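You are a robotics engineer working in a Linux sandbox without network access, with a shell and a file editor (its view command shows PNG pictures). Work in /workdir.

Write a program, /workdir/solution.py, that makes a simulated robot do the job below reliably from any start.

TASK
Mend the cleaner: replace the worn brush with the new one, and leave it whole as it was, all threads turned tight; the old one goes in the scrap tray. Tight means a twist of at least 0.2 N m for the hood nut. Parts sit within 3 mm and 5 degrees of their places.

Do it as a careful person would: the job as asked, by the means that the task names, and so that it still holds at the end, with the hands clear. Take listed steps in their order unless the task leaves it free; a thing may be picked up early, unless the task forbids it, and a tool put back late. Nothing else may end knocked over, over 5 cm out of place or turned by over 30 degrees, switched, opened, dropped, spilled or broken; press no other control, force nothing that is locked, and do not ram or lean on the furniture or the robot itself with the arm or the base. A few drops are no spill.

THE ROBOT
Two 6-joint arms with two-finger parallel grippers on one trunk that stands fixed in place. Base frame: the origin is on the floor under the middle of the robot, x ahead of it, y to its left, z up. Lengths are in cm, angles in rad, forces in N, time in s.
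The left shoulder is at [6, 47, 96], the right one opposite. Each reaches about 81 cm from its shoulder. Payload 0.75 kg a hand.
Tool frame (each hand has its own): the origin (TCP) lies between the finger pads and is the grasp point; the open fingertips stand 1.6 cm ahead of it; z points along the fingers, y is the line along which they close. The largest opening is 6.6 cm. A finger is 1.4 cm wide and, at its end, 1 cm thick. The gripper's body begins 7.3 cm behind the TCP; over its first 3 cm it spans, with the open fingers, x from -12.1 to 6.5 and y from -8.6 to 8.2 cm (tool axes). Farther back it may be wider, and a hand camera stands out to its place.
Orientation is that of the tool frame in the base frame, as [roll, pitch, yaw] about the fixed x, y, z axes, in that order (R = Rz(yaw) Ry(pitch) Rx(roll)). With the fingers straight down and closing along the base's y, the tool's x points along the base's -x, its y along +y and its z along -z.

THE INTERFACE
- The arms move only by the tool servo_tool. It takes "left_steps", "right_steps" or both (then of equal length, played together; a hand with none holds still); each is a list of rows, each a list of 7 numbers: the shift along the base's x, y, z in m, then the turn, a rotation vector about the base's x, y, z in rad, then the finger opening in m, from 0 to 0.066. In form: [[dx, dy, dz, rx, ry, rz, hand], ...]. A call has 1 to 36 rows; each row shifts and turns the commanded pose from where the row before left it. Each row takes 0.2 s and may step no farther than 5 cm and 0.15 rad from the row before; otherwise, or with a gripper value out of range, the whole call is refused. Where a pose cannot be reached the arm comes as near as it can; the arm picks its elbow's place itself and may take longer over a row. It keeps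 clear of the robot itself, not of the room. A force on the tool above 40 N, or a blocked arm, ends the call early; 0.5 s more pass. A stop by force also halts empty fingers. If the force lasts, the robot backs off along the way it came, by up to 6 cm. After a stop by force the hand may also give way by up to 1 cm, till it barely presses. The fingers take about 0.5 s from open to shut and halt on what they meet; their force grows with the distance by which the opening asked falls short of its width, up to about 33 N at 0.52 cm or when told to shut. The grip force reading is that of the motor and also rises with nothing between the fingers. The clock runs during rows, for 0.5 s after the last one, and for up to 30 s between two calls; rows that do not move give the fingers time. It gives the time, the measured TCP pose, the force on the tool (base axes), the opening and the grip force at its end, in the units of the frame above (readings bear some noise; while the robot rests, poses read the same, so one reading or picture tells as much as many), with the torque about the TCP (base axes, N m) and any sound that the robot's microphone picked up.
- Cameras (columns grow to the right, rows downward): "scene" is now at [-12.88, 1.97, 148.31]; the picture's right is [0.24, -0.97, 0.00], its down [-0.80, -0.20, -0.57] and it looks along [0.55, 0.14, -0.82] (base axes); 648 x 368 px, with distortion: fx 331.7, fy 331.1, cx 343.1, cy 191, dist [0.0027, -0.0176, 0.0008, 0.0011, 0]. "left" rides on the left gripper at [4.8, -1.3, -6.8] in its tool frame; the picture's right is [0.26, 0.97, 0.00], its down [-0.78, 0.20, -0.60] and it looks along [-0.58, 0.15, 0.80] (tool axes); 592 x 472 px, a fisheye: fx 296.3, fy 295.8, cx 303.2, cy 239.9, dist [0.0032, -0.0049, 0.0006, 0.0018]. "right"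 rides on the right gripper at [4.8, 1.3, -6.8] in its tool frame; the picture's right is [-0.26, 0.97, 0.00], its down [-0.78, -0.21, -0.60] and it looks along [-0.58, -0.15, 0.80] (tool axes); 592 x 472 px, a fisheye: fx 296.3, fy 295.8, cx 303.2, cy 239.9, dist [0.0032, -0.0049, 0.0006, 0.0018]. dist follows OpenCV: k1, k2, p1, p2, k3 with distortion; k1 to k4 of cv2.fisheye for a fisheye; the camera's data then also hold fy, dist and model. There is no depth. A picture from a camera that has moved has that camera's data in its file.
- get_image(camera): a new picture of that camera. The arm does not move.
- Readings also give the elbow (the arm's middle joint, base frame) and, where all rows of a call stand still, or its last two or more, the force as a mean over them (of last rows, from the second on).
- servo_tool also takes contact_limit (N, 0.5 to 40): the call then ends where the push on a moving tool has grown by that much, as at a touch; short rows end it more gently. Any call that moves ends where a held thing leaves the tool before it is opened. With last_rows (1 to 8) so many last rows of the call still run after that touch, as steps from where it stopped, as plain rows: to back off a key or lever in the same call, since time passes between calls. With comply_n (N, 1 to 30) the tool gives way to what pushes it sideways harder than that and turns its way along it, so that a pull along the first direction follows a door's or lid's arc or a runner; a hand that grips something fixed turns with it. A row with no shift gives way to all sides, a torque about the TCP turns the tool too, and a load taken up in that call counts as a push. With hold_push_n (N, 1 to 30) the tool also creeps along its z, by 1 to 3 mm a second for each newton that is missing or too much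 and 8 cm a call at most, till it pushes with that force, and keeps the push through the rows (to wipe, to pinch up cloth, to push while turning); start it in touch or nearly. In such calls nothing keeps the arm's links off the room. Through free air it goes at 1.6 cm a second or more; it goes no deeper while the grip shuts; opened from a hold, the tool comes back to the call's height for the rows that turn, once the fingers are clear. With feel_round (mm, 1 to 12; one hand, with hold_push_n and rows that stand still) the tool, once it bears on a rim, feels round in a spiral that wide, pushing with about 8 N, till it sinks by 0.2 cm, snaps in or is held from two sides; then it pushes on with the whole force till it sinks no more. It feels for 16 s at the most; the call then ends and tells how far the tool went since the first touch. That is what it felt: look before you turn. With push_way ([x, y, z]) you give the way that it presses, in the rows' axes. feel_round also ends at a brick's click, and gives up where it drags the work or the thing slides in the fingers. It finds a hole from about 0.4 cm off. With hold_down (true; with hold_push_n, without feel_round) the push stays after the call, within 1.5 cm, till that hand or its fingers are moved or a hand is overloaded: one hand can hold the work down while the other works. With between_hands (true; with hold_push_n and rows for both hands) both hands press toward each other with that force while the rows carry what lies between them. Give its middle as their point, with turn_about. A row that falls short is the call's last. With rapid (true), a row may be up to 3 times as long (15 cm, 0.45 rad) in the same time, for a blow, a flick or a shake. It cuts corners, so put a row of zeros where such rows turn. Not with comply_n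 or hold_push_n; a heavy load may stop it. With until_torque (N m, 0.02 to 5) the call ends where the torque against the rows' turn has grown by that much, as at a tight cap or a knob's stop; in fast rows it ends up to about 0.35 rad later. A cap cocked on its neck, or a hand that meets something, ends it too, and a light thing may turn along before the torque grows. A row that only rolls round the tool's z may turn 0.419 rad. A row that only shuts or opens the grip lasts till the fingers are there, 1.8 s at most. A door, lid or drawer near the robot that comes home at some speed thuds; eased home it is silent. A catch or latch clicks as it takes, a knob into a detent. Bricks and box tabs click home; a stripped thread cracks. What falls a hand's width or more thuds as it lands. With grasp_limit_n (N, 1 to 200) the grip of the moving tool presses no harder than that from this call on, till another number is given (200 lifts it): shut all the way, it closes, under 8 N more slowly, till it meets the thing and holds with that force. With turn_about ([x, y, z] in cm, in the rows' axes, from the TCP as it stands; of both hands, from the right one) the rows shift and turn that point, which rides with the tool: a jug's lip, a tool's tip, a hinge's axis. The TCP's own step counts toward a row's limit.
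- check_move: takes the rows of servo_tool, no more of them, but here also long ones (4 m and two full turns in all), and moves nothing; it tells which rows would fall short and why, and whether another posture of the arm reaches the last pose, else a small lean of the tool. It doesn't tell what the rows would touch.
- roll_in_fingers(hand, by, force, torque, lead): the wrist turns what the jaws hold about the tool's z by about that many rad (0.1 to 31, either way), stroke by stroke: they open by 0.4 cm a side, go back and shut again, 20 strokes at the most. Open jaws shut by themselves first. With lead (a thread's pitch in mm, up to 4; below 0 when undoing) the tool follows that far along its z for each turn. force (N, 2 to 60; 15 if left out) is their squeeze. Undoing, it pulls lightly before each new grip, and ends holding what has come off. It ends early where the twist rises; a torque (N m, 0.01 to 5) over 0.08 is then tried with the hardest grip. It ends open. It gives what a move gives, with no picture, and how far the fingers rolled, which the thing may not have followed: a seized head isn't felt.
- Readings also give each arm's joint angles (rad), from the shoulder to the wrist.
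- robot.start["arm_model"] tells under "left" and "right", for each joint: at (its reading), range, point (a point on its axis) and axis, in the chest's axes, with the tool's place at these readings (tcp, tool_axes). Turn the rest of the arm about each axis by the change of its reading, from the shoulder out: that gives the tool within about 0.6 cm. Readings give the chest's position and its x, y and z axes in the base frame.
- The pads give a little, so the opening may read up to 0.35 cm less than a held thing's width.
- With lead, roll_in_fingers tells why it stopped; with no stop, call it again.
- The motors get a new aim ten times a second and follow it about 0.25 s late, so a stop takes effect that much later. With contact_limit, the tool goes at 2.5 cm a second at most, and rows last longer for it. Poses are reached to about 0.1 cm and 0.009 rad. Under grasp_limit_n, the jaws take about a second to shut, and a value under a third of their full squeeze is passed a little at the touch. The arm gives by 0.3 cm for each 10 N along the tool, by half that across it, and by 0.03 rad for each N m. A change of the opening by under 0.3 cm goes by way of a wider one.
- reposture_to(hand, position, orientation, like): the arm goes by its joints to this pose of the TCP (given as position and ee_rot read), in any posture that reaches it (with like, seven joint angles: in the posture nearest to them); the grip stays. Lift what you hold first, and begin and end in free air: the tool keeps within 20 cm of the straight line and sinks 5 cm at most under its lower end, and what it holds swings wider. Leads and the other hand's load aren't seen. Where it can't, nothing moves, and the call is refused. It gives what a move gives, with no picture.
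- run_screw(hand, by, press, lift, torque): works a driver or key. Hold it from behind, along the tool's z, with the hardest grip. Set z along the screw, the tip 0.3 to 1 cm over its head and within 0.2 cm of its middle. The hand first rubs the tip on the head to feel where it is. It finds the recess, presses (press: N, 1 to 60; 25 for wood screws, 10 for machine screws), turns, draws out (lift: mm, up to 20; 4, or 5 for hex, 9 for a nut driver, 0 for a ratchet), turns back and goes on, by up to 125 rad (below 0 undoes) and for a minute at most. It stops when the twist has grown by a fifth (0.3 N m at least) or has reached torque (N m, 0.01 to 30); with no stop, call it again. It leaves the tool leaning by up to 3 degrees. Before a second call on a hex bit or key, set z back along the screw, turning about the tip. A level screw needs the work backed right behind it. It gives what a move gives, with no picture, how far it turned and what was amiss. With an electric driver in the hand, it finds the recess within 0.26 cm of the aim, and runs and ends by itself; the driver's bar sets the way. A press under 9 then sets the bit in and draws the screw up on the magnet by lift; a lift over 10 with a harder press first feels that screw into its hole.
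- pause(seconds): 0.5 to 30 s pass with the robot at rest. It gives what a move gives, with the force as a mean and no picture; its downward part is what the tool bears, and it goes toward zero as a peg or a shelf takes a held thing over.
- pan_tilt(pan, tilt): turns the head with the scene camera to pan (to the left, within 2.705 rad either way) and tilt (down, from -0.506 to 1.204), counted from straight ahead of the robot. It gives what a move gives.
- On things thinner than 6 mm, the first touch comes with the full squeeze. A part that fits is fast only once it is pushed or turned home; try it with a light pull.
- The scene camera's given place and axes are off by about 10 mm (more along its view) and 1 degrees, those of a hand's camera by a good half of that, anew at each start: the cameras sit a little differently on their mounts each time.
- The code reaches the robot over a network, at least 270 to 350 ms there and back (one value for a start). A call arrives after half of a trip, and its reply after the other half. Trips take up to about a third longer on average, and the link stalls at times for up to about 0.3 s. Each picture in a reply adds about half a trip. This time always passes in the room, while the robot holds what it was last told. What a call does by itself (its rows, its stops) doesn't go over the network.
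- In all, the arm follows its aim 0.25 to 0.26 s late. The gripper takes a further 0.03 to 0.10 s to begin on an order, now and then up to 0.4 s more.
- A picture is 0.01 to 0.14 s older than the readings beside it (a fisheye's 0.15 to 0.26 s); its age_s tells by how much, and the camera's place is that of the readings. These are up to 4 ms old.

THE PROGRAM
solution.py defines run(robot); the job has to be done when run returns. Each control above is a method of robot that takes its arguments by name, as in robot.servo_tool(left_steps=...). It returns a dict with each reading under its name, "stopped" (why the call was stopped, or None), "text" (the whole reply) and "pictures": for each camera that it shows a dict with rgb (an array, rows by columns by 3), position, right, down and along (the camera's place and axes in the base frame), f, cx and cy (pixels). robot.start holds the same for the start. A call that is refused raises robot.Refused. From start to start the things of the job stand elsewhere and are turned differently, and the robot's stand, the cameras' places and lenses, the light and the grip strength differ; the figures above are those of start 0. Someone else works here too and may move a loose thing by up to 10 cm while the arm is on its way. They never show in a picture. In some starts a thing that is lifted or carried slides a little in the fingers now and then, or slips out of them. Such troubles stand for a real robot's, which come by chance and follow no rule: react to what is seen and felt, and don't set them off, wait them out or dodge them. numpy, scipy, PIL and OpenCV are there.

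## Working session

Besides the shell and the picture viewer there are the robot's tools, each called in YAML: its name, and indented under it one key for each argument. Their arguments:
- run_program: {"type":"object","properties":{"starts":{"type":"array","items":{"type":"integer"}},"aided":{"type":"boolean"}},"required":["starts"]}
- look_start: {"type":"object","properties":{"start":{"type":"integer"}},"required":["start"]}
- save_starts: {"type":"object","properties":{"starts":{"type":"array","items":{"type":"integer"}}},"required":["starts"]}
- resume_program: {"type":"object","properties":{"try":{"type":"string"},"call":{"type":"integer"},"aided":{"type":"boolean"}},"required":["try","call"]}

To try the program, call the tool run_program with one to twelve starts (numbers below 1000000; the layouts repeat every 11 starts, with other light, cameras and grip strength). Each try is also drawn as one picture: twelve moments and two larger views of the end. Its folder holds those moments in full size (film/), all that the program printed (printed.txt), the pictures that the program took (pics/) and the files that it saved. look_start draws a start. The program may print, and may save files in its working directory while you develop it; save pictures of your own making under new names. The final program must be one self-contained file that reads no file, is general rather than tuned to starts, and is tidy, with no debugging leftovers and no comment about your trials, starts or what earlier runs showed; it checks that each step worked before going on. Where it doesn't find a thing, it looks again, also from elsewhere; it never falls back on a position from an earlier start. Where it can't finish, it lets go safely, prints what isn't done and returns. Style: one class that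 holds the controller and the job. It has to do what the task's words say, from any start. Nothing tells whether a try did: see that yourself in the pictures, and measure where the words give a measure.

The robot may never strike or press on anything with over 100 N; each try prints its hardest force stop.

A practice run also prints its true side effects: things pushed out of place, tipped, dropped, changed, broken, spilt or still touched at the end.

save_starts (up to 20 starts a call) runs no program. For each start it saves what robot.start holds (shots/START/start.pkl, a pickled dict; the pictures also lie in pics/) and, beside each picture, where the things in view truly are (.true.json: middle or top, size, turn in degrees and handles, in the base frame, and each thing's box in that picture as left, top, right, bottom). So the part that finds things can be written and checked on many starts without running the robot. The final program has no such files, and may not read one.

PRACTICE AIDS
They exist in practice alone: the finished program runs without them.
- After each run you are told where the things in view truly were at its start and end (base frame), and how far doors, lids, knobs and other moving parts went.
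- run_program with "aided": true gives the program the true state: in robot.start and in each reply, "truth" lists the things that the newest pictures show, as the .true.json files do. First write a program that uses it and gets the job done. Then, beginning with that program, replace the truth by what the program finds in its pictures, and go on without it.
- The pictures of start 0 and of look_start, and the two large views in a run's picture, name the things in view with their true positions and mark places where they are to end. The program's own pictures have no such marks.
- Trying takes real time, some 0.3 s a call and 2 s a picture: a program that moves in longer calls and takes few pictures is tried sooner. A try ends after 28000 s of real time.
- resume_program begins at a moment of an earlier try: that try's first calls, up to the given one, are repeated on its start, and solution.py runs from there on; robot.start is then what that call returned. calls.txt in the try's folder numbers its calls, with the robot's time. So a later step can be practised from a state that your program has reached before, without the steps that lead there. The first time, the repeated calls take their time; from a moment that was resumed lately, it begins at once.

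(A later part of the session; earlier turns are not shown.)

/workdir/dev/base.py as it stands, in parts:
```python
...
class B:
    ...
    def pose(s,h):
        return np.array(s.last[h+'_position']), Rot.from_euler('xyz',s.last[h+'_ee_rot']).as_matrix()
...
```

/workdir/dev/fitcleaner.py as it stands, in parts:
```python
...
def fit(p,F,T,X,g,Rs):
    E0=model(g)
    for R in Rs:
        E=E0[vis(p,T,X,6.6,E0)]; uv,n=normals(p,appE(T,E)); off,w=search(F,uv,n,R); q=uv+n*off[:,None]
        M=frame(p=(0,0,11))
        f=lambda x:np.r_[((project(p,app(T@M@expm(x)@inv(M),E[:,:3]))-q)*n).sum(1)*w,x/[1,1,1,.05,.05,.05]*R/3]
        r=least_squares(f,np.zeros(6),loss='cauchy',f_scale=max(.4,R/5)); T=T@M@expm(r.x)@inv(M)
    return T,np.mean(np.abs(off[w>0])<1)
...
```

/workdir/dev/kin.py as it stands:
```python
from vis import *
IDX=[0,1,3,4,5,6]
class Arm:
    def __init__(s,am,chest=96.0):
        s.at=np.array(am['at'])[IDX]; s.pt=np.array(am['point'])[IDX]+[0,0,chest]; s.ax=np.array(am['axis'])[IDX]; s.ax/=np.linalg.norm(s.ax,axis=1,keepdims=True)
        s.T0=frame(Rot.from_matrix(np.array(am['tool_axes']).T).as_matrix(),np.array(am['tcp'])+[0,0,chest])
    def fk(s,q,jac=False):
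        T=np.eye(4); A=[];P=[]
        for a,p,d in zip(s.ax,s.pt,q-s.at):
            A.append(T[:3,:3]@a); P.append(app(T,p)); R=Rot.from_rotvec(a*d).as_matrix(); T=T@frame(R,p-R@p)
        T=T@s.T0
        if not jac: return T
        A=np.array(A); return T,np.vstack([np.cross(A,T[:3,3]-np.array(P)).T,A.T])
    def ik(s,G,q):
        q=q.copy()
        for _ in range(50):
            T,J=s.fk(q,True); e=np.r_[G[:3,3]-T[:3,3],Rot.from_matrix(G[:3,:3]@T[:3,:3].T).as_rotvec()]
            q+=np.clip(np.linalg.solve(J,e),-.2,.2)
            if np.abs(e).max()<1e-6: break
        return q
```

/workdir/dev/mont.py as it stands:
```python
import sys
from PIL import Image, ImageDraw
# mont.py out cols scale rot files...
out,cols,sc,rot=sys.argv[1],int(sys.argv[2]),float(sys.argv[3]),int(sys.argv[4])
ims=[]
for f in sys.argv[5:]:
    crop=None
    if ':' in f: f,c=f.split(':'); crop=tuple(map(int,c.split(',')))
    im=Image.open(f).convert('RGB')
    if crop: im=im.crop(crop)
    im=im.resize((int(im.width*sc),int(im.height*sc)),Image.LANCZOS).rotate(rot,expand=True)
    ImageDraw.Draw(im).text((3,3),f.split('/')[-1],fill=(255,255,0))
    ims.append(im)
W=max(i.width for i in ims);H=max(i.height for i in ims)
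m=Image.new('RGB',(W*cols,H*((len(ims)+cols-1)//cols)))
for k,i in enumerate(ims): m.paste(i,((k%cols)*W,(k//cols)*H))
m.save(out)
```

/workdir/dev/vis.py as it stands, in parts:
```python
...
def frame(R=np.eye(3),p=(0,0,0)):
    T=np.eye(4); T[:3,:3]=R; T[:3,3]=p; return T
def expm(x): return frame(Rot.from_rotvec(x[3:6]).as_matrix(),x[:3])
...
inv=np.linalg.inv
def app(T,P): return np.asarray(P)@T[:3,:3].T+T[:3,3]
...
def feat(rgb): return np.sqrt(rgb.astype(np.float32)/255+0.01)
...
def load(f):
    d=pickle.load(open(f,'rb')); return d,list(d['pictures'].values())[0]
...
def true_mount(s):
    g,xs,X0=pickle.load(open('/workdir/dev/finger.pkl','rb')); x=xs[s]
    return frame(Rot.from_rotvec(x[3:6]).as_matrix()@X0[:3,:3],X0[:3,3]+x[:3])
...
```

```bash
cd /workdir/dev; cat > t3.py <<'EOF'
from kin import *
for s in (0,3,7):
    am,log=pickle.load(open(f'../runs/007_start{s}/log.pkl','rb')); A=Arm(am['left'])
    def tq(q,l):
        T,J=A.fk(q,True); a=J[3:].T; w=T[:3,3]-19.97*T[:3,2]
        Jw=J[:3].T+np.cross(a,w-T[:3,3])
        return np.r_[Jw[:3]@l['left_force']/100,a[3:]@l['left_moment']]
    Q=np.array([np.array(l['left_joint angles'])[IDX] for _,_,l in log]); C=np.array([c for _,c,l in log]); tau=np.array([tq(q,l) for q,(_,_,l) in zip(Q,log)])
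    for j in range(6):
        sl=slice(16*j,16*j+16); d=(C-Q)[sl,j]*1000; t=tau[sl,j]; k,c=np.polyfit(d,t,1)
        print(s,j,'mrad/Nm %.1f'%(-1/k),'res %.3f'%np.std(t-k*d-c),'delta+ %.1f -%.1f'%(d[2:4].mean(),-d[9:12].mean()),'tau %.2f %.2f'%(t[2:4].mean(),t[9:12].mean()), d.round(0) if s==0 else '')
print(log[0][2]['text'])
EOF
python3 t3.py
```

```text
0 0 mrad/Nm 15.7 res 0.239 delta+ -3.1 -9.3 tau -0.05 0.16 [ -4.  -4.  -3.  -4.  -8.  -9.  -9.  -8.  -9.  -9. -10. -10.  -6.  -4.  -7.  -6.]
0 1 mrad/Nm 7.3 res 0.285 delta+ 9.0 -16.4 tau -1.01 2.25 [ 13.  13.   9.   9.  -3. -15. -13. -18. -16. -18. -14. -17.  -5.   7.  10.  11.]
0 2 mrad/Nm 7.2 res 0.608 delta+ 15.4 --5.9 tau -0.68 0.92 [16. 12. 17. 14.  4.  3.  2.  6.  5.  6. 10.  2. 12. 13. 14. 12.]
0 3 mrad/Nm 62.8 res 0.078 delta+ 15.8 --4.8 tau -0.11 0.10 [16. 13. 18. 14.  9.  6.  4.  4.  5.  8.  5.  2.  9. 14. 13. 11.]
0 4 mrad/Nm 25.4 res 0.166 delta+ -18.0 -27.7 tau -0.35 0.26 [-21. -16. -19. -17. -28. -33. -26. -31. -25. -30. -32. -21. -16. -14. -18. -18.]
0 5 mrad/Nm 191.6 res 0.026 delta+ -5.7 -14.6 tau -0.04 0.03 [ -4.  -7.  -8.  -3.  -8. -14. -14. -19. -24. -10. -15. -18. -13.  -8. -14.  -9.]
3 0 mrad/Nm -315.8 res 0.174 delta+ -4.7 -12.0 tau -0.27 -0.07 
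3 1 mrad/Nm 6.8 res 0.327 delta+ 8.0 -16.0 tau -0.96 2.54 
3 2 mrad/Nm 7.8 res 0.535 delta+ 15.3 --7.1 tau -0.77 0.50 
3 3 mrad/Nm 56.7 res 0.051 delta+ 19.4 --9.2 tau -0.09 0.06 
3 4 mrad/Nm 30.8 res 0.153 delta+ -18.4 -29.3 tau -0.31 0.29 
3 5 mrad/Nm 208.0 res 0.018 delta+ -8.8 -13.0 tau 0.01 0.00 
7 0 mrad/Nm 107.8 res 0.192 delta+ -3.0 -8.2 tau -0.25 -0.15 
7 1 mrad/Nm 6.6 res 0.398 delta+ 8.7 -18.3 tau -1.45 2.76 
7 2 mrad/Nm 7.2 res 0.733 delta+ 17.5 --9.2 tau -0.96 1.47 
7 3 mrad/Nm 61.9 res 0.061 delta+ 14.9 --3.9 tau -0.10 0.12 
7 4 mrad/Nm 40.9 res 0.183 delta+ -16.7 -29.5 tau -0.13 0.19 
7 5 mrad/Nm -483.4 res 0.032 delta+ -7.2 -8.2 tau -0.04 0.02 
t: 7.4
left_position: [43.63, 27.96, 95.17]
left_ee_rot: [-3.14, 0.01, -2.362]
left_force: [-0.9, 1.7, 2.1]
left_mean force: [-1.7, 0.75, 2.49]
left_moment: [0.01, 0.24, -0.01]
left_finger_gap: 6.58
left_finger_force: 0.1
left_joint angles: [0.471, 0.255, 0.0, 1.604, -0.009, 1.279, 1.253]
left_elbow: [17.89, 40.73, 123.49]
right_position: [24.74, -24.97, 108.37]
right_ee_rot: [3.134, 0.001, -3.141]
right_force: [4.0, 5.8, 2.4]
right_mean force: [4.7, 5.66, 2.84]
right_moment: [0.17, -0.02, -0.01]
right_finger_gap: 6.6
right_finger_force: 0.1
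right_joint angles: [0.862, -0.229, 0.0, 1.742, 0.003, 1.623, 0.86]
right_elbow: [5.08, -47.95, 126.69]
left joints allow a turn about the tool's z of: [4.189, -1.745]
chest position: [0.04, 0.01, 96.06]
chest axes: [[1.0, 0.0, 0.0], [0.0, 1.0, 0.0], [0.0, 0.0, 1.0]]
head pan, tilt: [0.597, 0.941]
```

```bash
cd /workdir
cat > dev/ctl.py <<'EOF'
from kin import *
BAND=np.array([3,12.5,4.7,5.3,5.5,3])*1e-3
GIVE=np.array([10,7,5.5,55,18,100])*1e-3
def down(yaw): return Rot.from_euler('xyz',[np.pi,0,np.pi+yaw]).as_matrix()
def diff(A,B): return np.r_[B[:3,3]-A[:3,3],Rot.from_matrix(B[:3,:3]@A[:3,:3].T).as_rotvec()]
def shift(A,d): return frame(Rot.from_rotvec(d[3:]).as_matrix()@A[:3,:3],A[:3,3]+d[:3])
class C:
    def __init__(s,robot):
        s.r=robot; s.last=robot.start; s.n=0; s.log=open('log.txt','w'); s.gap=6.6
        s.A=Arm(robot.start['arm_model']['left']) if 'arm_model' in robot.start else Arm(pickle.load(open('/workdir/dev/am.pkl','rb')))
        s.resync()
    def say(s,*a): print(*a,file=s.log,flush=True)
    @property
    def q(s): return np.array(s.last['left_joint angles'])[IDX]
    @property
    def tool(s): return s.A.fk(s.q)
    def tau(s):
        T,J=s.A.fk(s.q,True); a=J[3:].T; w=T[:3,3]-19.97*T[:3,2]
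        Jw=J[:3].T+np.cross(a,w-T[:3,3])
        return np.r_[Jw[:3]@s.last.get('left_mean force',s.last['left_force'])/100,a[3:]@s.last['left_moment']]
    def resync(s):
        s.aim=s.A.fk(s.q-GIVE*(s.tau()-[0,.6,0,0,0,0])*[.5,1,1,.7,1,.3]); s.moves=0
    def send(s,poses,**k):
        rows=[]
        for P in poses:
            d=diff(s.aim,P); rows.append([*map(float,d[:3]/100),*map(float,d[3:]),s.gap/100]); s.aim=P
        for i in range(0,len(rows),36):
            s.last=s.r.servo_tool(left_steps=rows[i:i+36],**k)
            if s.last['stopped']: s.resync(); return False
        return True
    def move(s,G,step=2.5,hold=2,**k):
        T=s.tool; d=diff(T,G); n=int(max(1,np.ceil(np.linalg.norm(d[:3])/step),np.ceil(np.linalg.norm(d[3:])/.11)))
        qs=[s.q]
        for i in range(n): qs.append(s.A.ik(shift(T,d*(i+1)/n),qs[-1]))
        qs=np.array(qs); way=np.clip(np.diff(qs,axis=0)*n/(0.15*BAND),-1,1)
        P=[s.A.fk(qs[0]+BAND*way[0])]+[s.A.fk(q+BAND*w) for q,w in zip(qs[1:],way)]
        ok=s.send(P+[P[-1]]*hold+[G],**k)
        if ok:
            s.moves+=1; s.aim=shift(G,diff(G,s.tool)*max(.3,1/s.moves))
        return ok
    def grip(s,gap,n=1,**k):
        s.gap=gap; return s.send([s.aim]*n,**k)
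    def park(s):
        p=np.array(s.last['right_position']); d=(np.array([25,-25,108])-p)/100/10
        s.last=s.r.servo_tool(right_steps=[[*map(float,d),0,0,0,.066]]*10)
    def snap(s,tag='',**extra):
        r=s.r.get_image(camera='left'); s.n+=1
        d=dict(r); d.update(tag=tag,tool=s.tool,q=s.q,gap=s.gap,readgap=s.last['left_finger_gap'],**extra)
        pickle.dump(d,open(f'snap{s.n:03d}_{tag}.pkl','wb')); cv2.imwrite(f'snap{s.n:03d}_{tag}.png',r['pictures']['left']['rgb'][...,::-1])
        s.truth=r.get('truth'); return r['pictures']['left']
EOF
cat > solution.py <<'EOF'
import sys, os
sys.path.insert(0,'/workdir/dev')
from ctl import *
def run(robot):
    c=C(robot); c.park()
    T={t['name']:t for t in robot.start['truth']}
    p=np.array(T['splash guard']['centre'])+[0,0,6]
    rad=np.r_[p[:2]-[6,47],0]; rad/=np.linalg.norm(rad); tan=np.cross([0,0,1],rad)
    R=down(np.pi/4)
    for lean in np.arange(0,.3,.005):
        G=frame(Rot.from_rotvec(-tan*lean).as_matrix()@R,p); w=app(G,[0,0,-19.97])
        if np.linalg.norm(w-[6,47,96])<59.6: break
    c.say('lean',lean)
    rng=np.random.default_rng(0)
    c.move(G); c.move(G); c.move(G); c.snap('a',goal=G)
    for i in range(24):
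        sc=[.05,.15,.4][i%3]
        G2=shift(G,np.r_[rng.normal(0,sc,2),0,0,0,0]); 
        if i>=15: G2[2,3]+=-2*(i%2)
        T0=c.tool; c.move(G2); e=diff(G2,c.tool); B=np.array([rad,tan,[0,0,1]])
        c.say('step',B@diff(T0,G2)[:3],'err',B@e[:3],np.degrees(B@e[3:]).round(2),'tau',c.tau().round(1),'q4 %.2f'%c.q[2],c.last['stopped'])
        c.snap('a',goal=G2)
EOF
```

```text
(no output)
```

run_program:
  starts: [0,7]
  aided: true

```text
start 0: the program ran to its end; ended at 65 s after 53 calls; force stops 0; side effects: none; picture: runs/008_start0/film.png
truly, at the start (base frame, cm): new brush middle [52.4, 38.8, 76.3], turned 24.0 degrees; brush hood middle [52.0, 18.7, 81.3], turned -135.0 degrees; splash guard middle [52.0, 18.7, 84.8], turned -135.0 degrees; hood nut middle [55.9, 22.7, 85.9], turned -135.0 degrees; hood nut middle [48.0, 14.8, 85.9], turned -135.0 degrees; scrap top [34.3, 11.0, 74.4], turned -135.0 degrees; scrap tray middle [34.3, 11.0, 75.2], turned -135.0 degrees; leaflet middle [69.9, 2.6, 87.3], turned -142.0 degrees
truly, at the end (base frame, cm): fitted brush middle [53.2, 20.0, 80.7], turned -135.0 degrees; new brush middle [52.4, 38.8, 76.3], turned 24.0 degrees; bearing bridge middle [52.0, 18.7, 83.7], turned -135.0 degrees; brush hood middle [52.0, 18.7, 81.3], turned -135.0 degrees; splash guard middle [52.0, 18.7, 84.8], turned -135.0 degrees; hood nut middle [55.9, 22.7, 85.9], turned -135.0 degrees; hood nut middle [48.0, 14.8, 85.9], turned -135.0 degrees; scrap top [34.3, 11.0, 74.4], turned -135.0 degrees; leaflet middle [69.9, 2.6, 87.3], turned -142.0 degrees; scrap tray middle [34.3, 11.0, 75.2], turned -135.0 degrees; hold-down bar middle [73.2, 40.0, 74.6], turned -46.0 degrees; hold-down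 bar middle [76.7, 43.5, 74.6], turned -45.0 degrees

start 7: the program ran to its end; ended at 68 s after 53 calls; force stops 0; side effects: none; picture: runs/008_start7/film.png
truly, at the start (base frame, cm): new brush middle [50.6, 28.8, 76.3], turned 52.0 degrees; brush hood middle [55.5, 15.2, 81.3], turned -135.0 degrees; splash guard middle [55.5, 15.2, 84.8], turned -135.0 degrees; hood nut middle [59.5, 19.2, 85.9], turned -135.0 degrees; hood nut middle [51.5, 11.2, 85.9], turned -135.0 degrees; scrap top [42.2, 9.4, 74.6], turned -134.0 degrees; scrap tray middle [42.2, 9.4, 75.5], turned -134.0 degrees
truly, at the end (base frame, cm): fitted brush middle [56.7, 16.4, 80.7], turned -135.0 degrees; new brush middle [50.6, 28.8, 76.3], turned 52.0 degrees; bearing bridge middle [55.5, 15.2, 83.7], turned -135.0 degrees; brush hood middle [55.5, 15.2, 81.3], turned -135.0 degrees; splash guard middle [55.5, 15.2, 84.8], turned -135.0 degrees; hood nut middle [59.5, 19.2, 85.9], turned -135.0 degrees; hood nut middle [51.5, 11.2, 85.9], turned -135.0 degrees; scrap top [42.2, 9.4, 74.6], turned -134.0 degrees; scrap tray middle [42.2, 9.4, 75.5], turned -134.0 degrees; hold-down bar middle [76.7, 36.4, 74.6], turned -46.0 degrees; leaflet middle [80.1, -11.5, 87.3], turned -136.0 degrees; hold-down bar middle [80.3, 40.0, 74.6], turned -45.0 degrees
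```

```bash
cd /workdir; cat runs/008_start0/log.txt; tail -12 runs/008_start7/log.txt; head -1 runs/008_start7/log.txt
```

```text
lean 0.0
step [ 0.054 -0.128  0.35 ] err [-0.022  0.029 -0.261] [-0.13  0.12  0.04] tau [-0.2  1.5 -0.9  0.   0.3 -0. ] q4 0.98 None
step [0.087 0.037 0.261] err [-0.06  -0.018 -0.034] [-0.07  0.01 -0.25] tau [ 0.3  1.3  0.7 -0.1 -0.1 -0. ] q4 0.98 None
step [-0.272 -0.035  0.034] err [ 0.035 -0.033 -0.173] [ 0.04  0.07 -0.21] tau [-0.1  1.6  0.1 -0.1 -0.2 -0. ] q4 1.00 None
step [0.254 0.097 0.173] err [-0.042  0.06   0.344] [-0.13 -0.22  0.16] tau [ 0.1 -0.7  1.2  0.  -0.2  0. ] q4 0.98 None
step [ 0.021 -0.351 -0.344] err [0.026 0.18  0.163] [ 0.16 -0.11  0.12] tau [-0.3 -0.1  1.2  0.  -0.3  0. ] q4 0.98 None
step [-0.256 -0.08  -0.163] err [-0.052  0.001 -0.299] [-0.07  0.41  0.09] tau [-0.1  1.   0.9  0.  -0.2  0. ] q4 1.00 None
step [0.179 0.045 0.299] err [ 0.035 -0.006  0.284] [ 0.04 -0.11 -0.04] tau [-0.5  0.3 -0.9 -0.1  0.3  0. ] q4 0.98 None
step [-0.043 -0.115 -0.284] err [-0.064  0.056 -0.073] [-0.13  0.07  0.1 ] tau [ 0.   0.8  1.5  0.  -0.3  0. ] q4 0.99 None
step [ 0.046 -0.086  0.073] err [ 0.002  0.078 -0.013] [ 0.16 -0.05  0.01] tau [ 0.1  0.2  0.4  0.1 -0.   0. ] q4 0.99 None
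step [0.108 0.199 0.013] err [ 0.06  -0.117  0.325] [-0.07 -0.28  0.04] tau [ 0.  -0.5  0.1  0.  -0.1  0. ] q4 0.98 None
step [-0.174  0.226 -0.325] err [ 0.02   0.029 -0.092] [0.05 0.01 0.14] tau [ 0.3  0.9 -1.  -0.1  0.4  0. ] q4 0.99 None
step [-0.196 -0.213  0.092] err [-0.066 -0.056 -0.279] [ 0.05  0.24 -0.04] tau [ 0.3  2.2  0.5  0.1 -0.1  0. ] q4 1.01 None
step [0.402 0.103 0.279] err [0.023 0.019 0.39 ] [-0.07 -0.22 -0.08] tau [-0.2 -0.3  1.5 -0.  -0.3  0. ] q4 0.97 None
step [-0.082 -0.222 -0.39 ] err [-0.033  0.14  -0.075] [ 0.16  0.07 -0.05] tau [-0.2  0.4  0.9  0.  -0.2 -0. ] q4 0.98 None
step [-0.147  0.016  0.075] err [ 0.024 -0.114 -0.353] [-0.12  0.18 -0.01] tau [ 0.1  1.8  0.6 -0.1 -0.3 -0.1] q4 1.00 None
step [ 0.141  0.1   -1.647] err [-0.08   0.052  0.185] [ 0.16 -0.11  0.  ] tau [ 0.   0.3  0.4  0.  -0.1 -0. ] q4 1.03 None
step [0.054 0.039 1.815] err [-0.03  -0.03  -0.261] [-0.13  0.35  0.04] tau [-0.   1.6  0.1  0.   0.3  0. ] q4 0.98 None
step [ 0.092  0.14  -1.739] err [ 0.115 -0.021  0.133] [ 0.21 -0.33 -0.01] tau [-0.1  0.3 -0.5  0.   0.1 -0. ] q4 1.02 None
step [-0.138 -0.167  1.867] err [ 0.039 -0.093 -0.245] [-0.07  0.24  0.09] tau [ 0.1  1.5 -1.   0.   0.3  0. ] q4 0.98 None
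step [-0.032  0.368 -1.755] err [-0.18   0.048 -0.021] [0.05 0.01 0.14] tau [ 0.3  0.9 -1.1 -0.1  0.3 -0. ] q4 1.04 None
step [-0.549 -0.049  2.021] err [-0.101  0.045 -0.251] [ 0.04  0.58 -0.27] tau [-0.2  1.2  1.2  0.1  0.1 -0. ] q4 1.04 None
step [ 0.884 -0.229 -1.749] err [ 0.116 -0.022  0.133] [-0.07 -0.45  0.16] tau [-0.1  0.6 -1.   0.1  0.3  0. ] q4 1.02 None
step [-0.095 -0.066  1.867] err [-0.032  0.002 -0.304] [ 0.22  0.18 -0.17] tau [-0.5  1.8 -0.7  0.   0.3 -0. ] q4 0.98 None
step [ 0.059  0.99  -1.696] err [0.039 0.082 0.113] [-0.12 -0.28 -0.06] tau [ 0.1  1.  -0.3  0.   0.  -0. ] q4 1.02 None
step [0.233 0.113 0.237] err [0.149 0.045 0.679] [ 0.22 -0.91  0.04] tau [-0.2 -0.5 -0.6 -0.1  0.2  0. ] q4 0.55 None
step [-0.204 -0.25  -0.679] err [-0.107 -0.026  0.002] [-0.08  0.18  0.08] tau [-0.4  0.3  1.   0.1 -0.3 -0. ] q4 0.57 None
step [-0.076  0.178 -0.002] err [-0.02   0.078 -0.411] [0.16 0.18 0.03] tau [ 0.2  2.5 -0.2 -0.1  0.2 -0. ] q4 0.60 None
step [ 0.185 -0.09  -1.589] err [-0.046 -0.05   0.036] [-0.24 -0.17  0.03] tau [-0.6  0.9 -0.3 -0.1 -0.   0. ] q4 0.66 None
step [0.019 0.141 1.964] err [ 0.086 -0.042  0.78 ] [ 0.06 -0.63 -0.08] tau [ 0.6 -1.6  0.1 -0.  -0.1 -0. ] q4 0.56 None
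step [-0.027  0.152 -2.78 ] err [-0.01  -0.095  0.318] [-0.11 -0.17 -0.14] tau [ 0.2 -0.8  0.9  0.1 -0.2  0. ] q4 0.64 None
step [-0.009 -0.094  1.682] err [-0.115  0.194 -0.171] [ 0.18  0.4  -0.13] tau [-0.1  0.   0.8  0.1  0.1  0. ] q4 0.57 None
step [ 0.117  0.081 -1.829] err [ 0.013  0.034 -0.416] [-0.34  0.17  0.26] tau [ 0.6  2.1  0.4  0.1 -0.3  0. ] q4 0.64 None
step [-0.742 -0.049  2.416] err [ 0.045 -0.031 -0.293] [-0.05  0.29 -0.03] tau [ 0.   1.8  1.5 -0.1 -0.2 -0. ] q4 0.67 None
step [ 0.742 -0.137 -1.707] err [0.11  0.044 0.55 ] [ 0.34 -0.34  0.03] tau [ 0.4 -1.1  0.7 -0.1 -0.2 -0. ] q4 0.61 None
step [-0.086 -0.131  1.45 ] err [ 0.008 -0.008  0.478] [-0.06 -0.17  0.02] tau [ 0.2 -1.  -0.2 -0.1  0.1  0. ] q4 0.54 None
step [ 0.     1.001 -2.478] err [-0.075 -0.06  -0.323] [-0.01  0.23 -0.03] tau [-0.   0.   1.  -0.1 -0.3 -0. ] q4 0.64 None
lean 0.055
```

```bash
cd /workdir; python3 - <<'EOF'
import pickle
am,_=pickle.load(open('runs/006_start0/log.pkl','rb')); pickle.dump(am['left'],open('dev/am.pkl','wb'))
EOF
sed -i 's/^BAND=.*/BAND=np.array([2.5,10,4,4.5,4.5,2.5])*1e-3/' dev/ctl.py
cat > dev/ex.py <<'EOF'
from ctl import *
import fitcleaner as fc
ET=expm(np.array([.42,0,0,0,np.radians(-.4),0]))
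G1=np.array([6.7,1.6,0.49,5.6,1.27,0.34,7.28,2.58,12.6,10.42])
class E(C):
    def __init__(s,robot,start=0,centre=(52,18.7)):
        super().__init__(robot); s.Xg=true_mount(start); s.X=ET@s.Xg
        s.W=frame(Rot.from_euler('z',45,degrees=True).as_matrix(),[*centre,74]); s.B=inv(s.W)
        c=frame(p=[52,18.7,90]); s.B=inv(s.W)@c@expm(np.r_[0.314,-0.085,0.173,np.radians([0.103,0.271,-0.623])])@inv(c)
    @property
    def true(s): return s.B@s.tool
    def loc(s):
        p=s.snap('loc'); T,q=fc.fit(p,feat(p['rgb']),inv(s.true@s.X),s.Xg,G1,[10,6,4,3,2,2]); s.B=inv(T)@inv(s.X)@inv(s.tool); s.say('loc',q,s.true[:3,3],s.true[:3,2])
    def go(s,p,yaw=0,**k):
        r=s.move(inv(s.B)@frame(down(yaw),p),**k); s.say('go',np.array(p),'->',s.true[:3,3],s.last['stopped'],'F',s.last['left_force']); return r
    def txt(s,tag): s.say(tag,'|',' ; '.join(l for l in s.last['text'].split('\n') if not l.startswith(('right','chest','head','left_elbow','left_joint','left joints'))),'true',s.true[:3,3])
    def tr(s,*names): s.say([(t['name'],t.get('centre'),t['yaw'],t.get('tilt'),t['size']) for t in s.truth if any(n in t['name'] for n in names)])
EOF
cat > solution.py <<'EOF'
import sys, os
sys.path.insert(0,'/workdir/dev')
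from ex import *
def run(robot):
    c=E(robot); c.park()
    c.go([-5.6,0,20]); c.go([-5.6,0,16]); c.loc(); c.gap=4; c.go([-5.6,0,15]); c.go([-5.6,0,13.2]); c.go([-5.6,0,13.2]); c.snap('pre')
    c.grip(0,n=1); c.txt('grip'); c.snap('grip')
    for i in range(4):
        c.last=robot.roll_in_fingers(hand='left',by=-12.5,force=30,lead=-1.0); c.txt('roll'); c.snap('roll'); c.tr('nut')
        if 'off' in c.last['text']: break
EOF
```

```text
(no output)
```

run_program:
  starts: [0]
  aided: true

```text
start 0: the program ran to its end; ended at 193 s after 18 calls; force stops 0; side effects: bu nut1 is still touched; picture: runs/009_start0/film.png
truly, at the start (base frame, cm): new brush middle [52.4, 38.8, 76.3], turned 24.0 degrees; brush hood middle [52.0, 18.7, 81.3], turned -135.0 degrees; splash guard middle [52.0, 18.7, 84.8], turned -135.0 degrees; hood nut middle [55.9, 22.7, 85.9], turned -135.0 degrees; hood nut middle [48.0, 14.8, 85.9], turned -135.0 degrees; scrap top [34.3, 11.0, 74.4], turned -135.0 degrees; scrap tray middle [34.3, 11.0, 75.2], turned -135.0 degrees; leaflet middle [69.9, 2.6, 87.3], turned -142.0 degrees
truly, at the end (base frame, cm): new brush middle [52.4, 38.8, 76.3], turned 24.0 degrees; bearing bridge middle [52.0, 18.7, 83.7], turned -135.0 degrees; brush hood middle [52.0, 18.7, 81.3], turned -135.0 degrees; splash guard middle [52.0, 18.7, 84.8], turned -135.0 degrees; hood nut middle [55.9, 22.7, 85.9], turned -135.0 degrees; hood nut middle [48.0, 14.8, 86.0], turned 85.0 degrees; scrap top [34.3, 11.0, 74.4], turned -135.0 degrees; scrap tray middle [34.3, 11.0, 75.2], turned -135.0 degrees; leaflet middle [69.9, 2.6, 87.3], turned -142.0 degrees; hold-down bar middle [73.2, 40.0, 74.6], turned -46.0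 degrees; hold-down bar middle [76.7, 43.5, 74.6], turned -45.0 degrees
```

```bash
cd /workdir; d=$(ls -d runs/*_start0 | tail -1); cat $d/log.txt; cat $d/calls.txt | tail -8; python3 dev/mont.py pics/a.png 3 1.4 0 $(for f in $d/snap*.png; do echo $f:100,20,500,320; done)
```

```text
go [-5.6  0.  20. ] -> [-5.507  0.233 19.603] None F [1.4, -0.8, 1.2]
go [-5.6  0.  16. ] -> [-5.803  0.101 16.07 ] None F [1.9, -0.9, 0.7]
loc 0.9397590361445783 [-5.9    0.194 16.016] [-0.007 -0.001 -1.   ]
go [-5.6  0.  15. ] -> [-5.775  0.253 15.086] None F [-7.8, 4.9, -0.2]
go [-5.6  0.  13.2] -> [-5.554  0.07  13.096] None F [3.0, -2.1, 0.4]
go [-5.6  0.  13.2] -> [-5.523  0.14  13.211] None F [-2.0, 0.8, 0.3]
grip | t: 15.8 ; left_position: [48.06, 14.82, 87.12] ; left_ee_rot: [-3.131, 0.008, -2.347] ; left_force: [8.5, -6.3, 2.0] ; left_mean force: [5.86, -4.17, 1.74] ; left_moment: [0.46, 0.44, -0.02] ; left_finger_gap: 2.38 ; left_finger_force: 33.0 true [-5.645 -0.056 13.212]
roll | t: 80.6 ; left_position: [47.99, 14.81, 87.21] ; left_ee_rot: [-3.134, -0.022, -1.162] ; left_force: [2.0, -1.7, 0.3] ; left_mean force: [2.78, -1.81, 0.47] ; left_moment: [0.04, 0.13, 0.01] ; left_finger_gap: 6.61 ; left_finger_force: 0.1 ; fingers rolled: -6.44 ; strokes: 3 true [-5.545  0.012 13.184]
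[('hood nut', [55.9, 22.7, 85.9], -135.0, 0, [2.5, 2.5, 1.4]), ('hood nut', [48.0, 14.8, 86.0], -125.0, 0, [2.5, 2.5, 1.4])]
roll | t: 116.1 ; left_position: [47.89, 14.78, 86.73] ; left_ee_rot: [3.137, -0.024, -0.733] ; left_force: [-4.2, 1.9, 1.1] ; left_moment: [0.37, -0.31, -0.01] ; left_finger_gap: 2.36 ; left_finger_force: 32.9 ; fingers rolled: -1.745 ; strokes: 4 ; stopped: the arm has no room for the strokes true [-5.59   0.026 12.973]
[('hood nut', [55.9, 22.7, 85.9], -135.0, 0, [2.5, 2.5, 1.4]), ('hood nut', [48.0, 14.8, 86.0], -27.0, 0, [2.5, 2.5, 1.4])]
roll | t: 169.2 ; left_position: [47.93, 14.92, 86.69] ; left_ee_rot: [3.136, -0.021, -0.735] ; left_force: [6.6, -6.2, 3.2] ; left_moment: [0.73, 0.0, 0.0] ; left_finger_gap: 2.39 ; left_finger_force: 32.7 ; fingers rolled: -1.885 ; strokes: 5 ; stopped: the arm has no room for the strokes true [-5.527  0.061 12.863]
[('hood nut', [55.9, 22.7, 85.9], -135.0, 0, [2.5, 2.5, 1.4]), ('hood nut', [48.0, 14.8, 86.0], 83.0, 0, [2.5, 2.5, 1.4])]
roll | t: 192.4 ; left_position: [47.98, 14.87, 86.69] ; left_ee_rot: [-3.139, -0.025, -0.923] ; left_force: [9.0, -6.5, 2.4] ; left_moment: [0.22, 0.11, -0.02] ; left_finger_gap: 2.36 ; left_finger_force: 33.0 ; fingers rolled: -0.052 ; strokes: 3 ; stopped: the arm has no room for the strokes true [-5.545 -0.023 12.888]
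[('hood nut', [55.9, 22.7, 85.9], -135.0, 0, [2.5, 2.5, 1.4]), ('hood nut', [48.0, 14.8, 86.0], 85.0, 0, [2.5, 2.5, 1.4])]
11 80.6 s roll_in_fingers
12 80.9 s get_image
13 116.1 s roll_in_fingers
14 116.4 s get_image
15 169.2 s roll_in_fingers
16 169.4 s get_image
17 192.4 s roll_in_fingers
18 192.7 s get_image
```

View /workdir/pics/a.png

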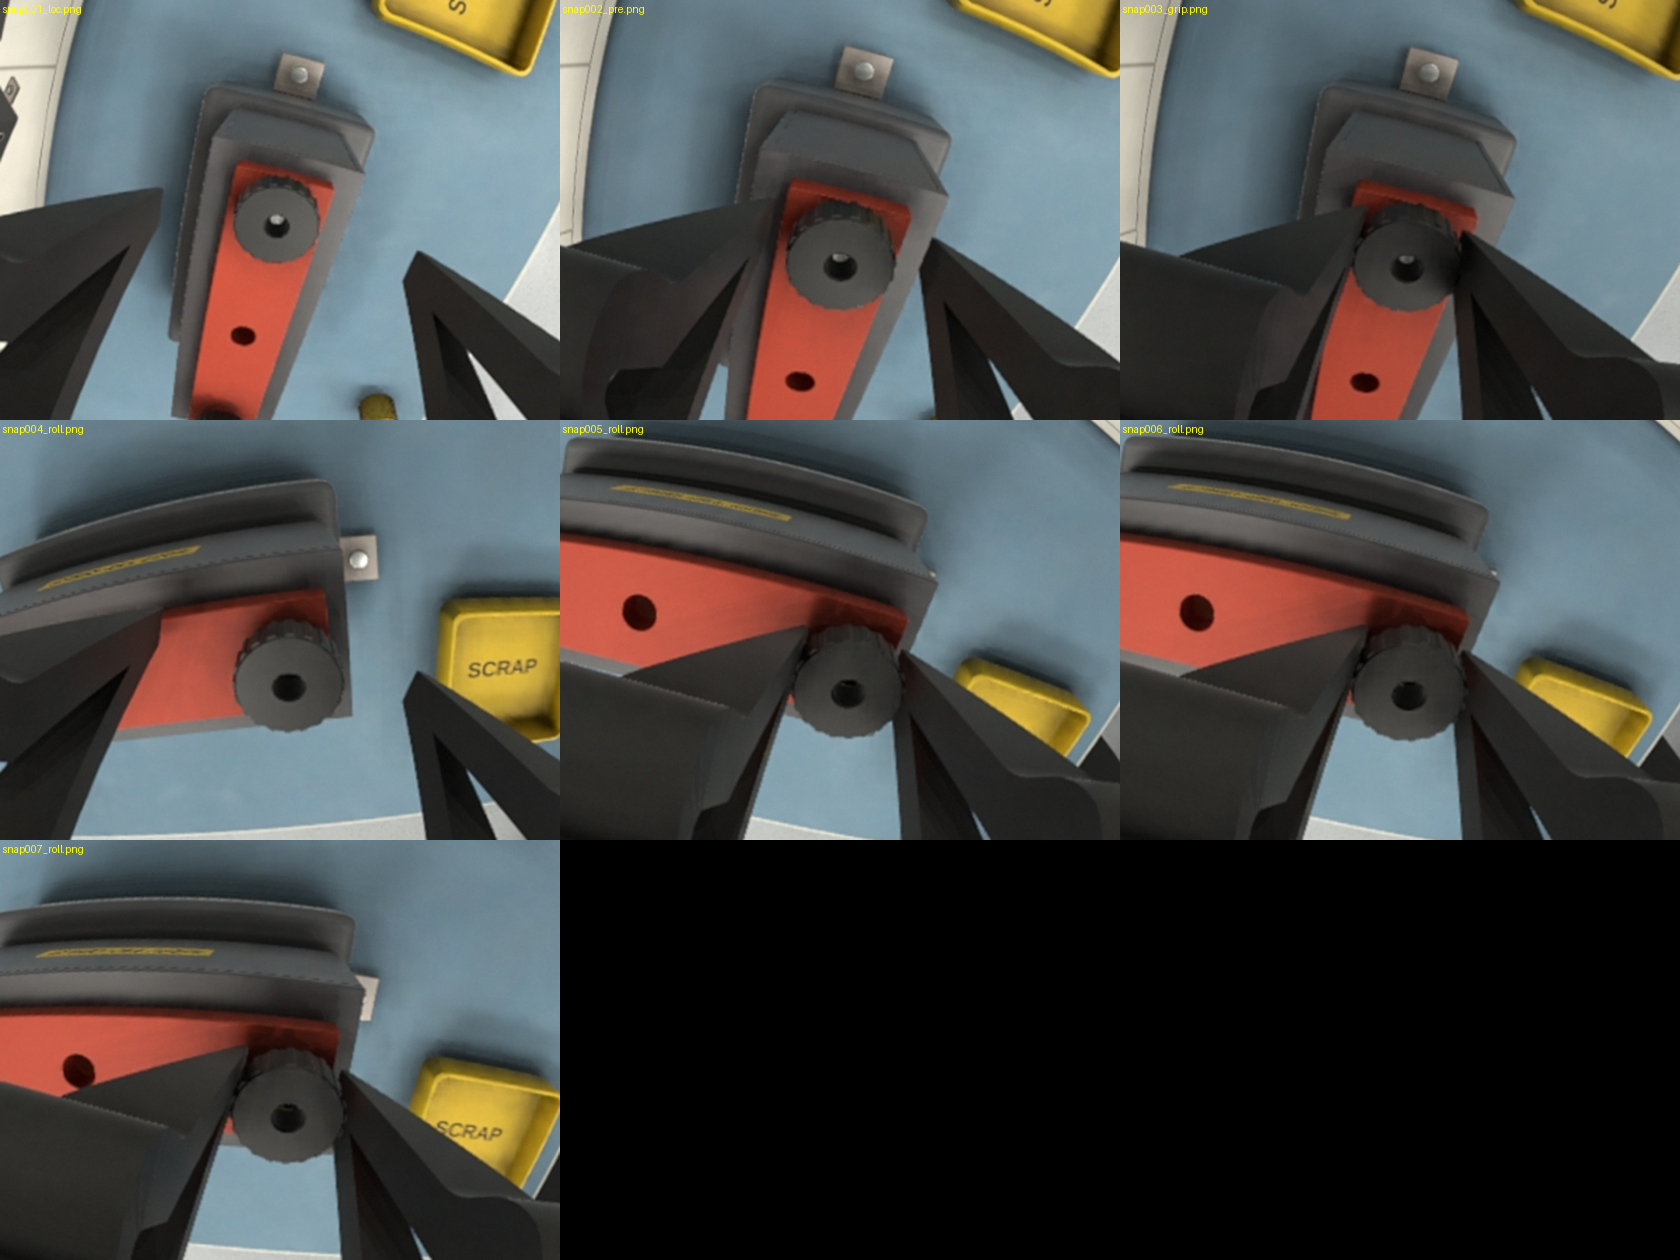

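```bash
cd /workdir
cat >> dev/ex.py <<'EOF'
    def roll(s,a,rise=0,step=.145,**k):
        n=int(np.ceil(abs(a)/step)); A=s.aim
        return s.send([A@frame(Rot.from_euler('z',-a*(i+1)/n).as_matrix(),[0,0,-rise*(i+1)/n]) for i in range(n)],**k)
EOF
cat > solution.py <<'EOF'
import sys, os
sys.path.insert(0,'/workdir/dev')
from ex import *
def run(robot):
    c=E(robot); c.park()
    c.go([-5.6,0,20]); c.go([-5.6,0,16]); c.loc(); c.gap=3.6; c.go([-5.6,0,15]); c.go([-5.6,0,13.2]); c.go([-5.6,0,13.2])
    for i in range(12):
        try: c.roll(-2.4-c.q[5],step=.41)
        except robot.Refused as e: c.say('refused',e); return
        c.txt('back'); c.say(c.q)
        c.grip(0); c.txt('grip')
        c.roll(4.8,rise=.08); c.txt('turn'); c.say(c.q)
        z0=c.true[2,3]; A=c.aim
        c.move(shift(c.tool,np.r_[0,0,.4,0,0,0])); c.txt('pull'); c.snap('pull'); c.tr('nut')
        if c.true[2,3]-z0>.3 and [t for t in c.truth if t['name']=='hood nut'][1]['centre'][2]>86.6: break
        c.send([A]); c.grip(3.6,n=1)
    c.move(shift(c.tool,np.r_[0,0,3,0,0,0])); c.txt('lift'); c.snap('lift'); c.tr('nut')
EOF
```

```text
(no output)
```

run_program:
  starts: [0]
  aided: true

```text
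start 0: the program ran to its end; ended at 151 s after 63 calls; force stops 0; side effects: bu nut1 is still touched; picture: runs/010_start0/film.png
truly, at the start (base frame, cm): new brush middle [52.4, 38.8, 76.3], turned 24.0 degrees; brush hood middle [52.0, 18.7, 81.3], turned -135.0 degrees; splash guard middle [52.0, 18.7, 84.8], turned -135.0 degrees; hood nut middle [55.9, 22.7, 85.9], turned -135.0 degrees; hood nut middle [48.0, 14.8, 85.9], turned -135.0 degrees; scrap top [34.3, 11.0, 74.4], turned -135.0 degrees; scrap tray middle [34.3, 11.0, 75.2], turned -135.0 degrees; leaflet middle [69.9, 2.6, 87.3], turned -142.0 degrees
truly, at the end (base frame, cm): new brush middle [52.4, 38.8, 76.3], turned 24.0 degrees; brush hood middle [52.0, 18.7, 81.3], turned -135.0 degrees; splash guard middle [52.0, 18.7, 84.8], turned -135.0 degrees; hood nut middle [55.9, 22.7, 85.9], turned -135.0 degrees; hood nut middle [48.1, 14.8, 89.3], turned -124.0 degrees; scrap top [34.3, 11.0, 74.4], turned -135.0 degrees; scrap tray middle [34.3, 11.0, 75.2], turned -135.0 degrees; leaflet middle [69.9, 2.6, 87.3], turned -142.0 degrees; hold-down bar middle [73.2, 40.0, 74.6], turned -46.0 degrees; hold-down bar middle [76.7, 43.5, 74.6], turned -45.0 degrees
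```

```bash
cd /workdir; d=$(ls -d runs/*_start0 | tail -1); sed -e 's/left_//g; s/ee_rot[^;]*;//; s/position[^;]*;//; s/ force: [^;]*; mean/ mean/; s/finger_//g' $d/log.txt | grep -v '^\[.*\.[0-9]* *\]$' | sed -e "s/.*'hood nut'/nut/" | cut -c1-170 | tail -n +7
```

```text
back | t: 17.6 ;   force: [5.7, -4.8, 2.2] ; moment: [0.16, 0.3, 0.03] ; gap: 3.61 ; force: 0.0 true [-5.625  0.031 13.255]
grip | t: 18.8 ;   mean force: [7.19, -5.47, 2.44] ; moment: [-0.18, 0.11, 0.04] ; gap: 2.37 ; force: 32.9 true [-5.72  -0.078 13.163]
turn | t: 26.4 ;   force: [-8.0, 7.3, 0.7] ; moment: [-0.37, -0.3, -0.01] ; gap: 2.36 ; force: 32.9 true [-5.536  0.009 13.337]
pull | t: 28.1 ;   force: [8.3, -5.5, -0.5] ; moment: [-0.11, 0.61, 0.04] ; gap: 2.36 ; force: 32.7 true [-5.577 -0.034 13.321]
nut, [48.0, 14.8, 86.0], 141.0, 0, [2.5, 2.5, 1.4])]
back | t: 34.9 ;   force: [6.3, -4.2, 1.9] ; moment: [0.11, 0.38, 0.06] ; gap: 3.54 ; force: 0.0 true [-5.577 -0.036 13.483]
grip | t: 36.0 ;   mean force: [5.59, -4.04, 0.72] ; moment: [-0.18, 0.14, 0.06] ; gap: 2.34 ; force: 32.6 true [-5.643 -0.055 13.366]
turn | t: 43.6 ;   force: [-2.5, 3.2, -0.6] ; moment: [-0.46, 0.07, 0.01] ; gap: 2.34 ; force: 32.8 true [-5.614 -0.023 13.421]
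pull | t: 45.4 ;   force: [-6.8, 6.0, -10.0] ; moment: [-0.44, -0.18, 0.04] ; gap: 2.34 ; force: 33.5 true [-5.604  0.036 13.416]
nut, [48.0, 14.8, 86.0], 54.0, 0, [2.5, 2.5, 1.4])]
back | t: 52.1 ;   force: [7.1, -5.3, 1.6] ; moment: [0.1, 0.28, 0.06] ; gap: 3.56 ; force: 0.1 true [-5.594  0.043 13.49 ]
grip | t: 53.2 ;   mean force: [6.85, -5.0, 1.18] ; moment: [-0.12, 0.29, 0.01] ; gap: 2.36 ; force: 33.5 true [-5.804  0.011 13.479]
turn | t: 60.8 ;   force: [-2.0, 2.6, 1.3] ; moment: [-0.33, 0.08, -0.06] ; gap: 2.35 ; force: 32.5 true [-5.51   0.084 13.434]
pull | t: 62.6 ;   force: [-8.6, 6.4, -6.7] ; moment: [-0.22, -0.04, 0.02] ; gap: 2.35 ; force: 33.2 true [-5.478  0.068 13.532]
nut, [48.0, 14.8, 86.1], -35.0, 0, [2.5, 2.5, 1.4])]
back | t: 68.8 ;   force: [6.5, -4.8, 0.9] ; moment: [0.09, 0.27, 0.05] ; gap: 3.54 ; force: 0.0 true [-5.55  -0.009 13.441]
grip | t: 70.0 ;   mean force: [6.0, -4.71, -0.06] ; moment: [-0.31, 0.28, -0.07] ; gap: 2.37 ; force: 32.9 true [-5.657 -0.007 13.383]
turn | t: 77.6 ;   force: [3.0, -2.6, 3.2] ; moment: [-0.39, -0.17, 0.01] ; gap: 2.34 ; force: 33.3 true [-5.542  0.024 13.491]
pull | t: 79.4 ;   force: [2.6, -1.6, -4.3] ; moment: [-0.26, -0.15, 0.04] ; gap: 2.34 ; force: 33.4 true [-5.515  0.053 13.479]
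nut, [48.0, 14.8, 86.2], -124.0, 0, [2.5, 2.5, 1.4])]
back | t: 85.6 ;   force: [9.7, -7.4, 0.5] ; moment: [0.11, 0.25, 0.02] ; gap: 3.57 ; force: 0.0 true [-5.659  0.016 13.336]
grip | t: 86.7 ;   mean force: [1.12, 0.0, 0.05] ; moment: [-0.59, -0.18, 0.0] ; gap: 2.36 ; force: 33.1 true [-5.723 -0.013 13.337]
turn | t: 94.4 ;   force: [3.2, -1.5, -0.1] ; moment: [-0.17, 0.32, 0.0] ; gap: 2.34 ; force: 32.7 true [-5.543  0.032 13.43 ]
pull | t: 96.2 ;   force: [-6.1, 5.0, -9.0] ; moment: [-0.26, -0.14, 0.07] ; gap: 2.34 ; force: 32.5 true [-5.555  0.064 13.412]
nut, [48.0, 14.8, 86.3], 147.0, 0, [2.5, 2.5, 1.4])]
back | t: 102.8 ;   force: [9.2, -6.1, 0.2] ; moment: [0.03, 0.23, 0.05] ; gap: 3.58 ; force: 0.0 true [-5.58   0.021 13.426]
grip | t: 104.0 ;   mean force: [7.23, -5.23, -0.02] ; moment: [0.14, 0.21, -0.01] ; gap: 2.38 ; force: 33.3 true [-5.72  -0.035 13.424]
turn | t: 111.6 ;   force: [9.7, -7.4, 3.6] ; moment: [-0.13, 0.27, 0.0] ; gap: 2.36 ; force: 33.4 true [-5.499 -0.001 13.535]
pull | t: 113.4 ;   force: [-10.5, 8.7, -10.6] ; moment: [-0.33, -0.39, 0.03] ; gap: 2.36 ; force: 32.5 true [-5.589  0.027 13.576]
nut, [48.0, 14.8, 86.3], 57.0, 0, [2.5, 2.5, 1.4])]
back | t: 120.0 ;   force: [9.6, -6.8, -0.9] ; moment: [0.06, 0.12, 0.02] ; gap: 3.55 ; force: 0.0 true [-5.672  0.053 13.211]
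grip | t: 121.2 ;   mean force: [8.89, -6.54, -0.9] ; moment: [0.04, 0.36, 0.02] ; gap: 2.4 ; force: 33.5 true [-5.679 -0.008 13.316]
turn | t: 128.8 ;   force: [4.5, -3.1, 0.5] ; moment: [-0.35, -0.31, -0.04] ; gap: 2.38 ; force: 32.8 true [-5.529 -0.01  13.371]
pull | t: 130.6 ;   force: [8.6, -6.0, -0.4] ; moment: [0.19, 0.62, 0.05] ; gap: 2.38 ; force: 32.8 true [-5.514  0.032 13.371]
nut, [48.0, 14.8, 86.4], -33.0, 0, [2.5, 2.5, 1.4])]
back | t: 137.7 ;   force: [8.2, -5.4, -2.2] ; moment: [0.03, 0.09, 0.0] ; gap: 3.57 ; force: 0.0 true [-5.631  0.045 13.222]
grip | t: 138.8 ;   mean force: [7.89, -6.05, -0.72] ; moment: [-0.19, 0.3, 0.0] ; gap: 2.37 ; force: 33.1 true [-5.679 -0.001 13.221]
turn | t: 146.4 ;   force: [13.7, -10.5, 0.6] ; moment: [0.08, 0.31, 0.01] ; gap: 2.33 ; force: 32.9 true [-5.514  0.028 13.305]
pull | t: 148.2 ;   force: [3.7, -3.0, 0.1] ; moment: [0.24, 0.17, -0.03] ; gap: 2.33 ; force: 33.0 true [-5.47  -0.    13.613]
nut, [48.0, 14.7, 86.8], -124.0, 0, [2.5, 2.5, 1.4])]
lift | t: 150.6 ;   force: [9.1, -6.1, -1.0] ; moment: [0.25, 0.25, 0.03] ; gap: 2.33 ; force: 32.8 true [-5.518 -0.037 16.208]
nut, [48.1, 14.8, 89.3], -124.0, 1, [2.5, 2.5, 1.4])]
```

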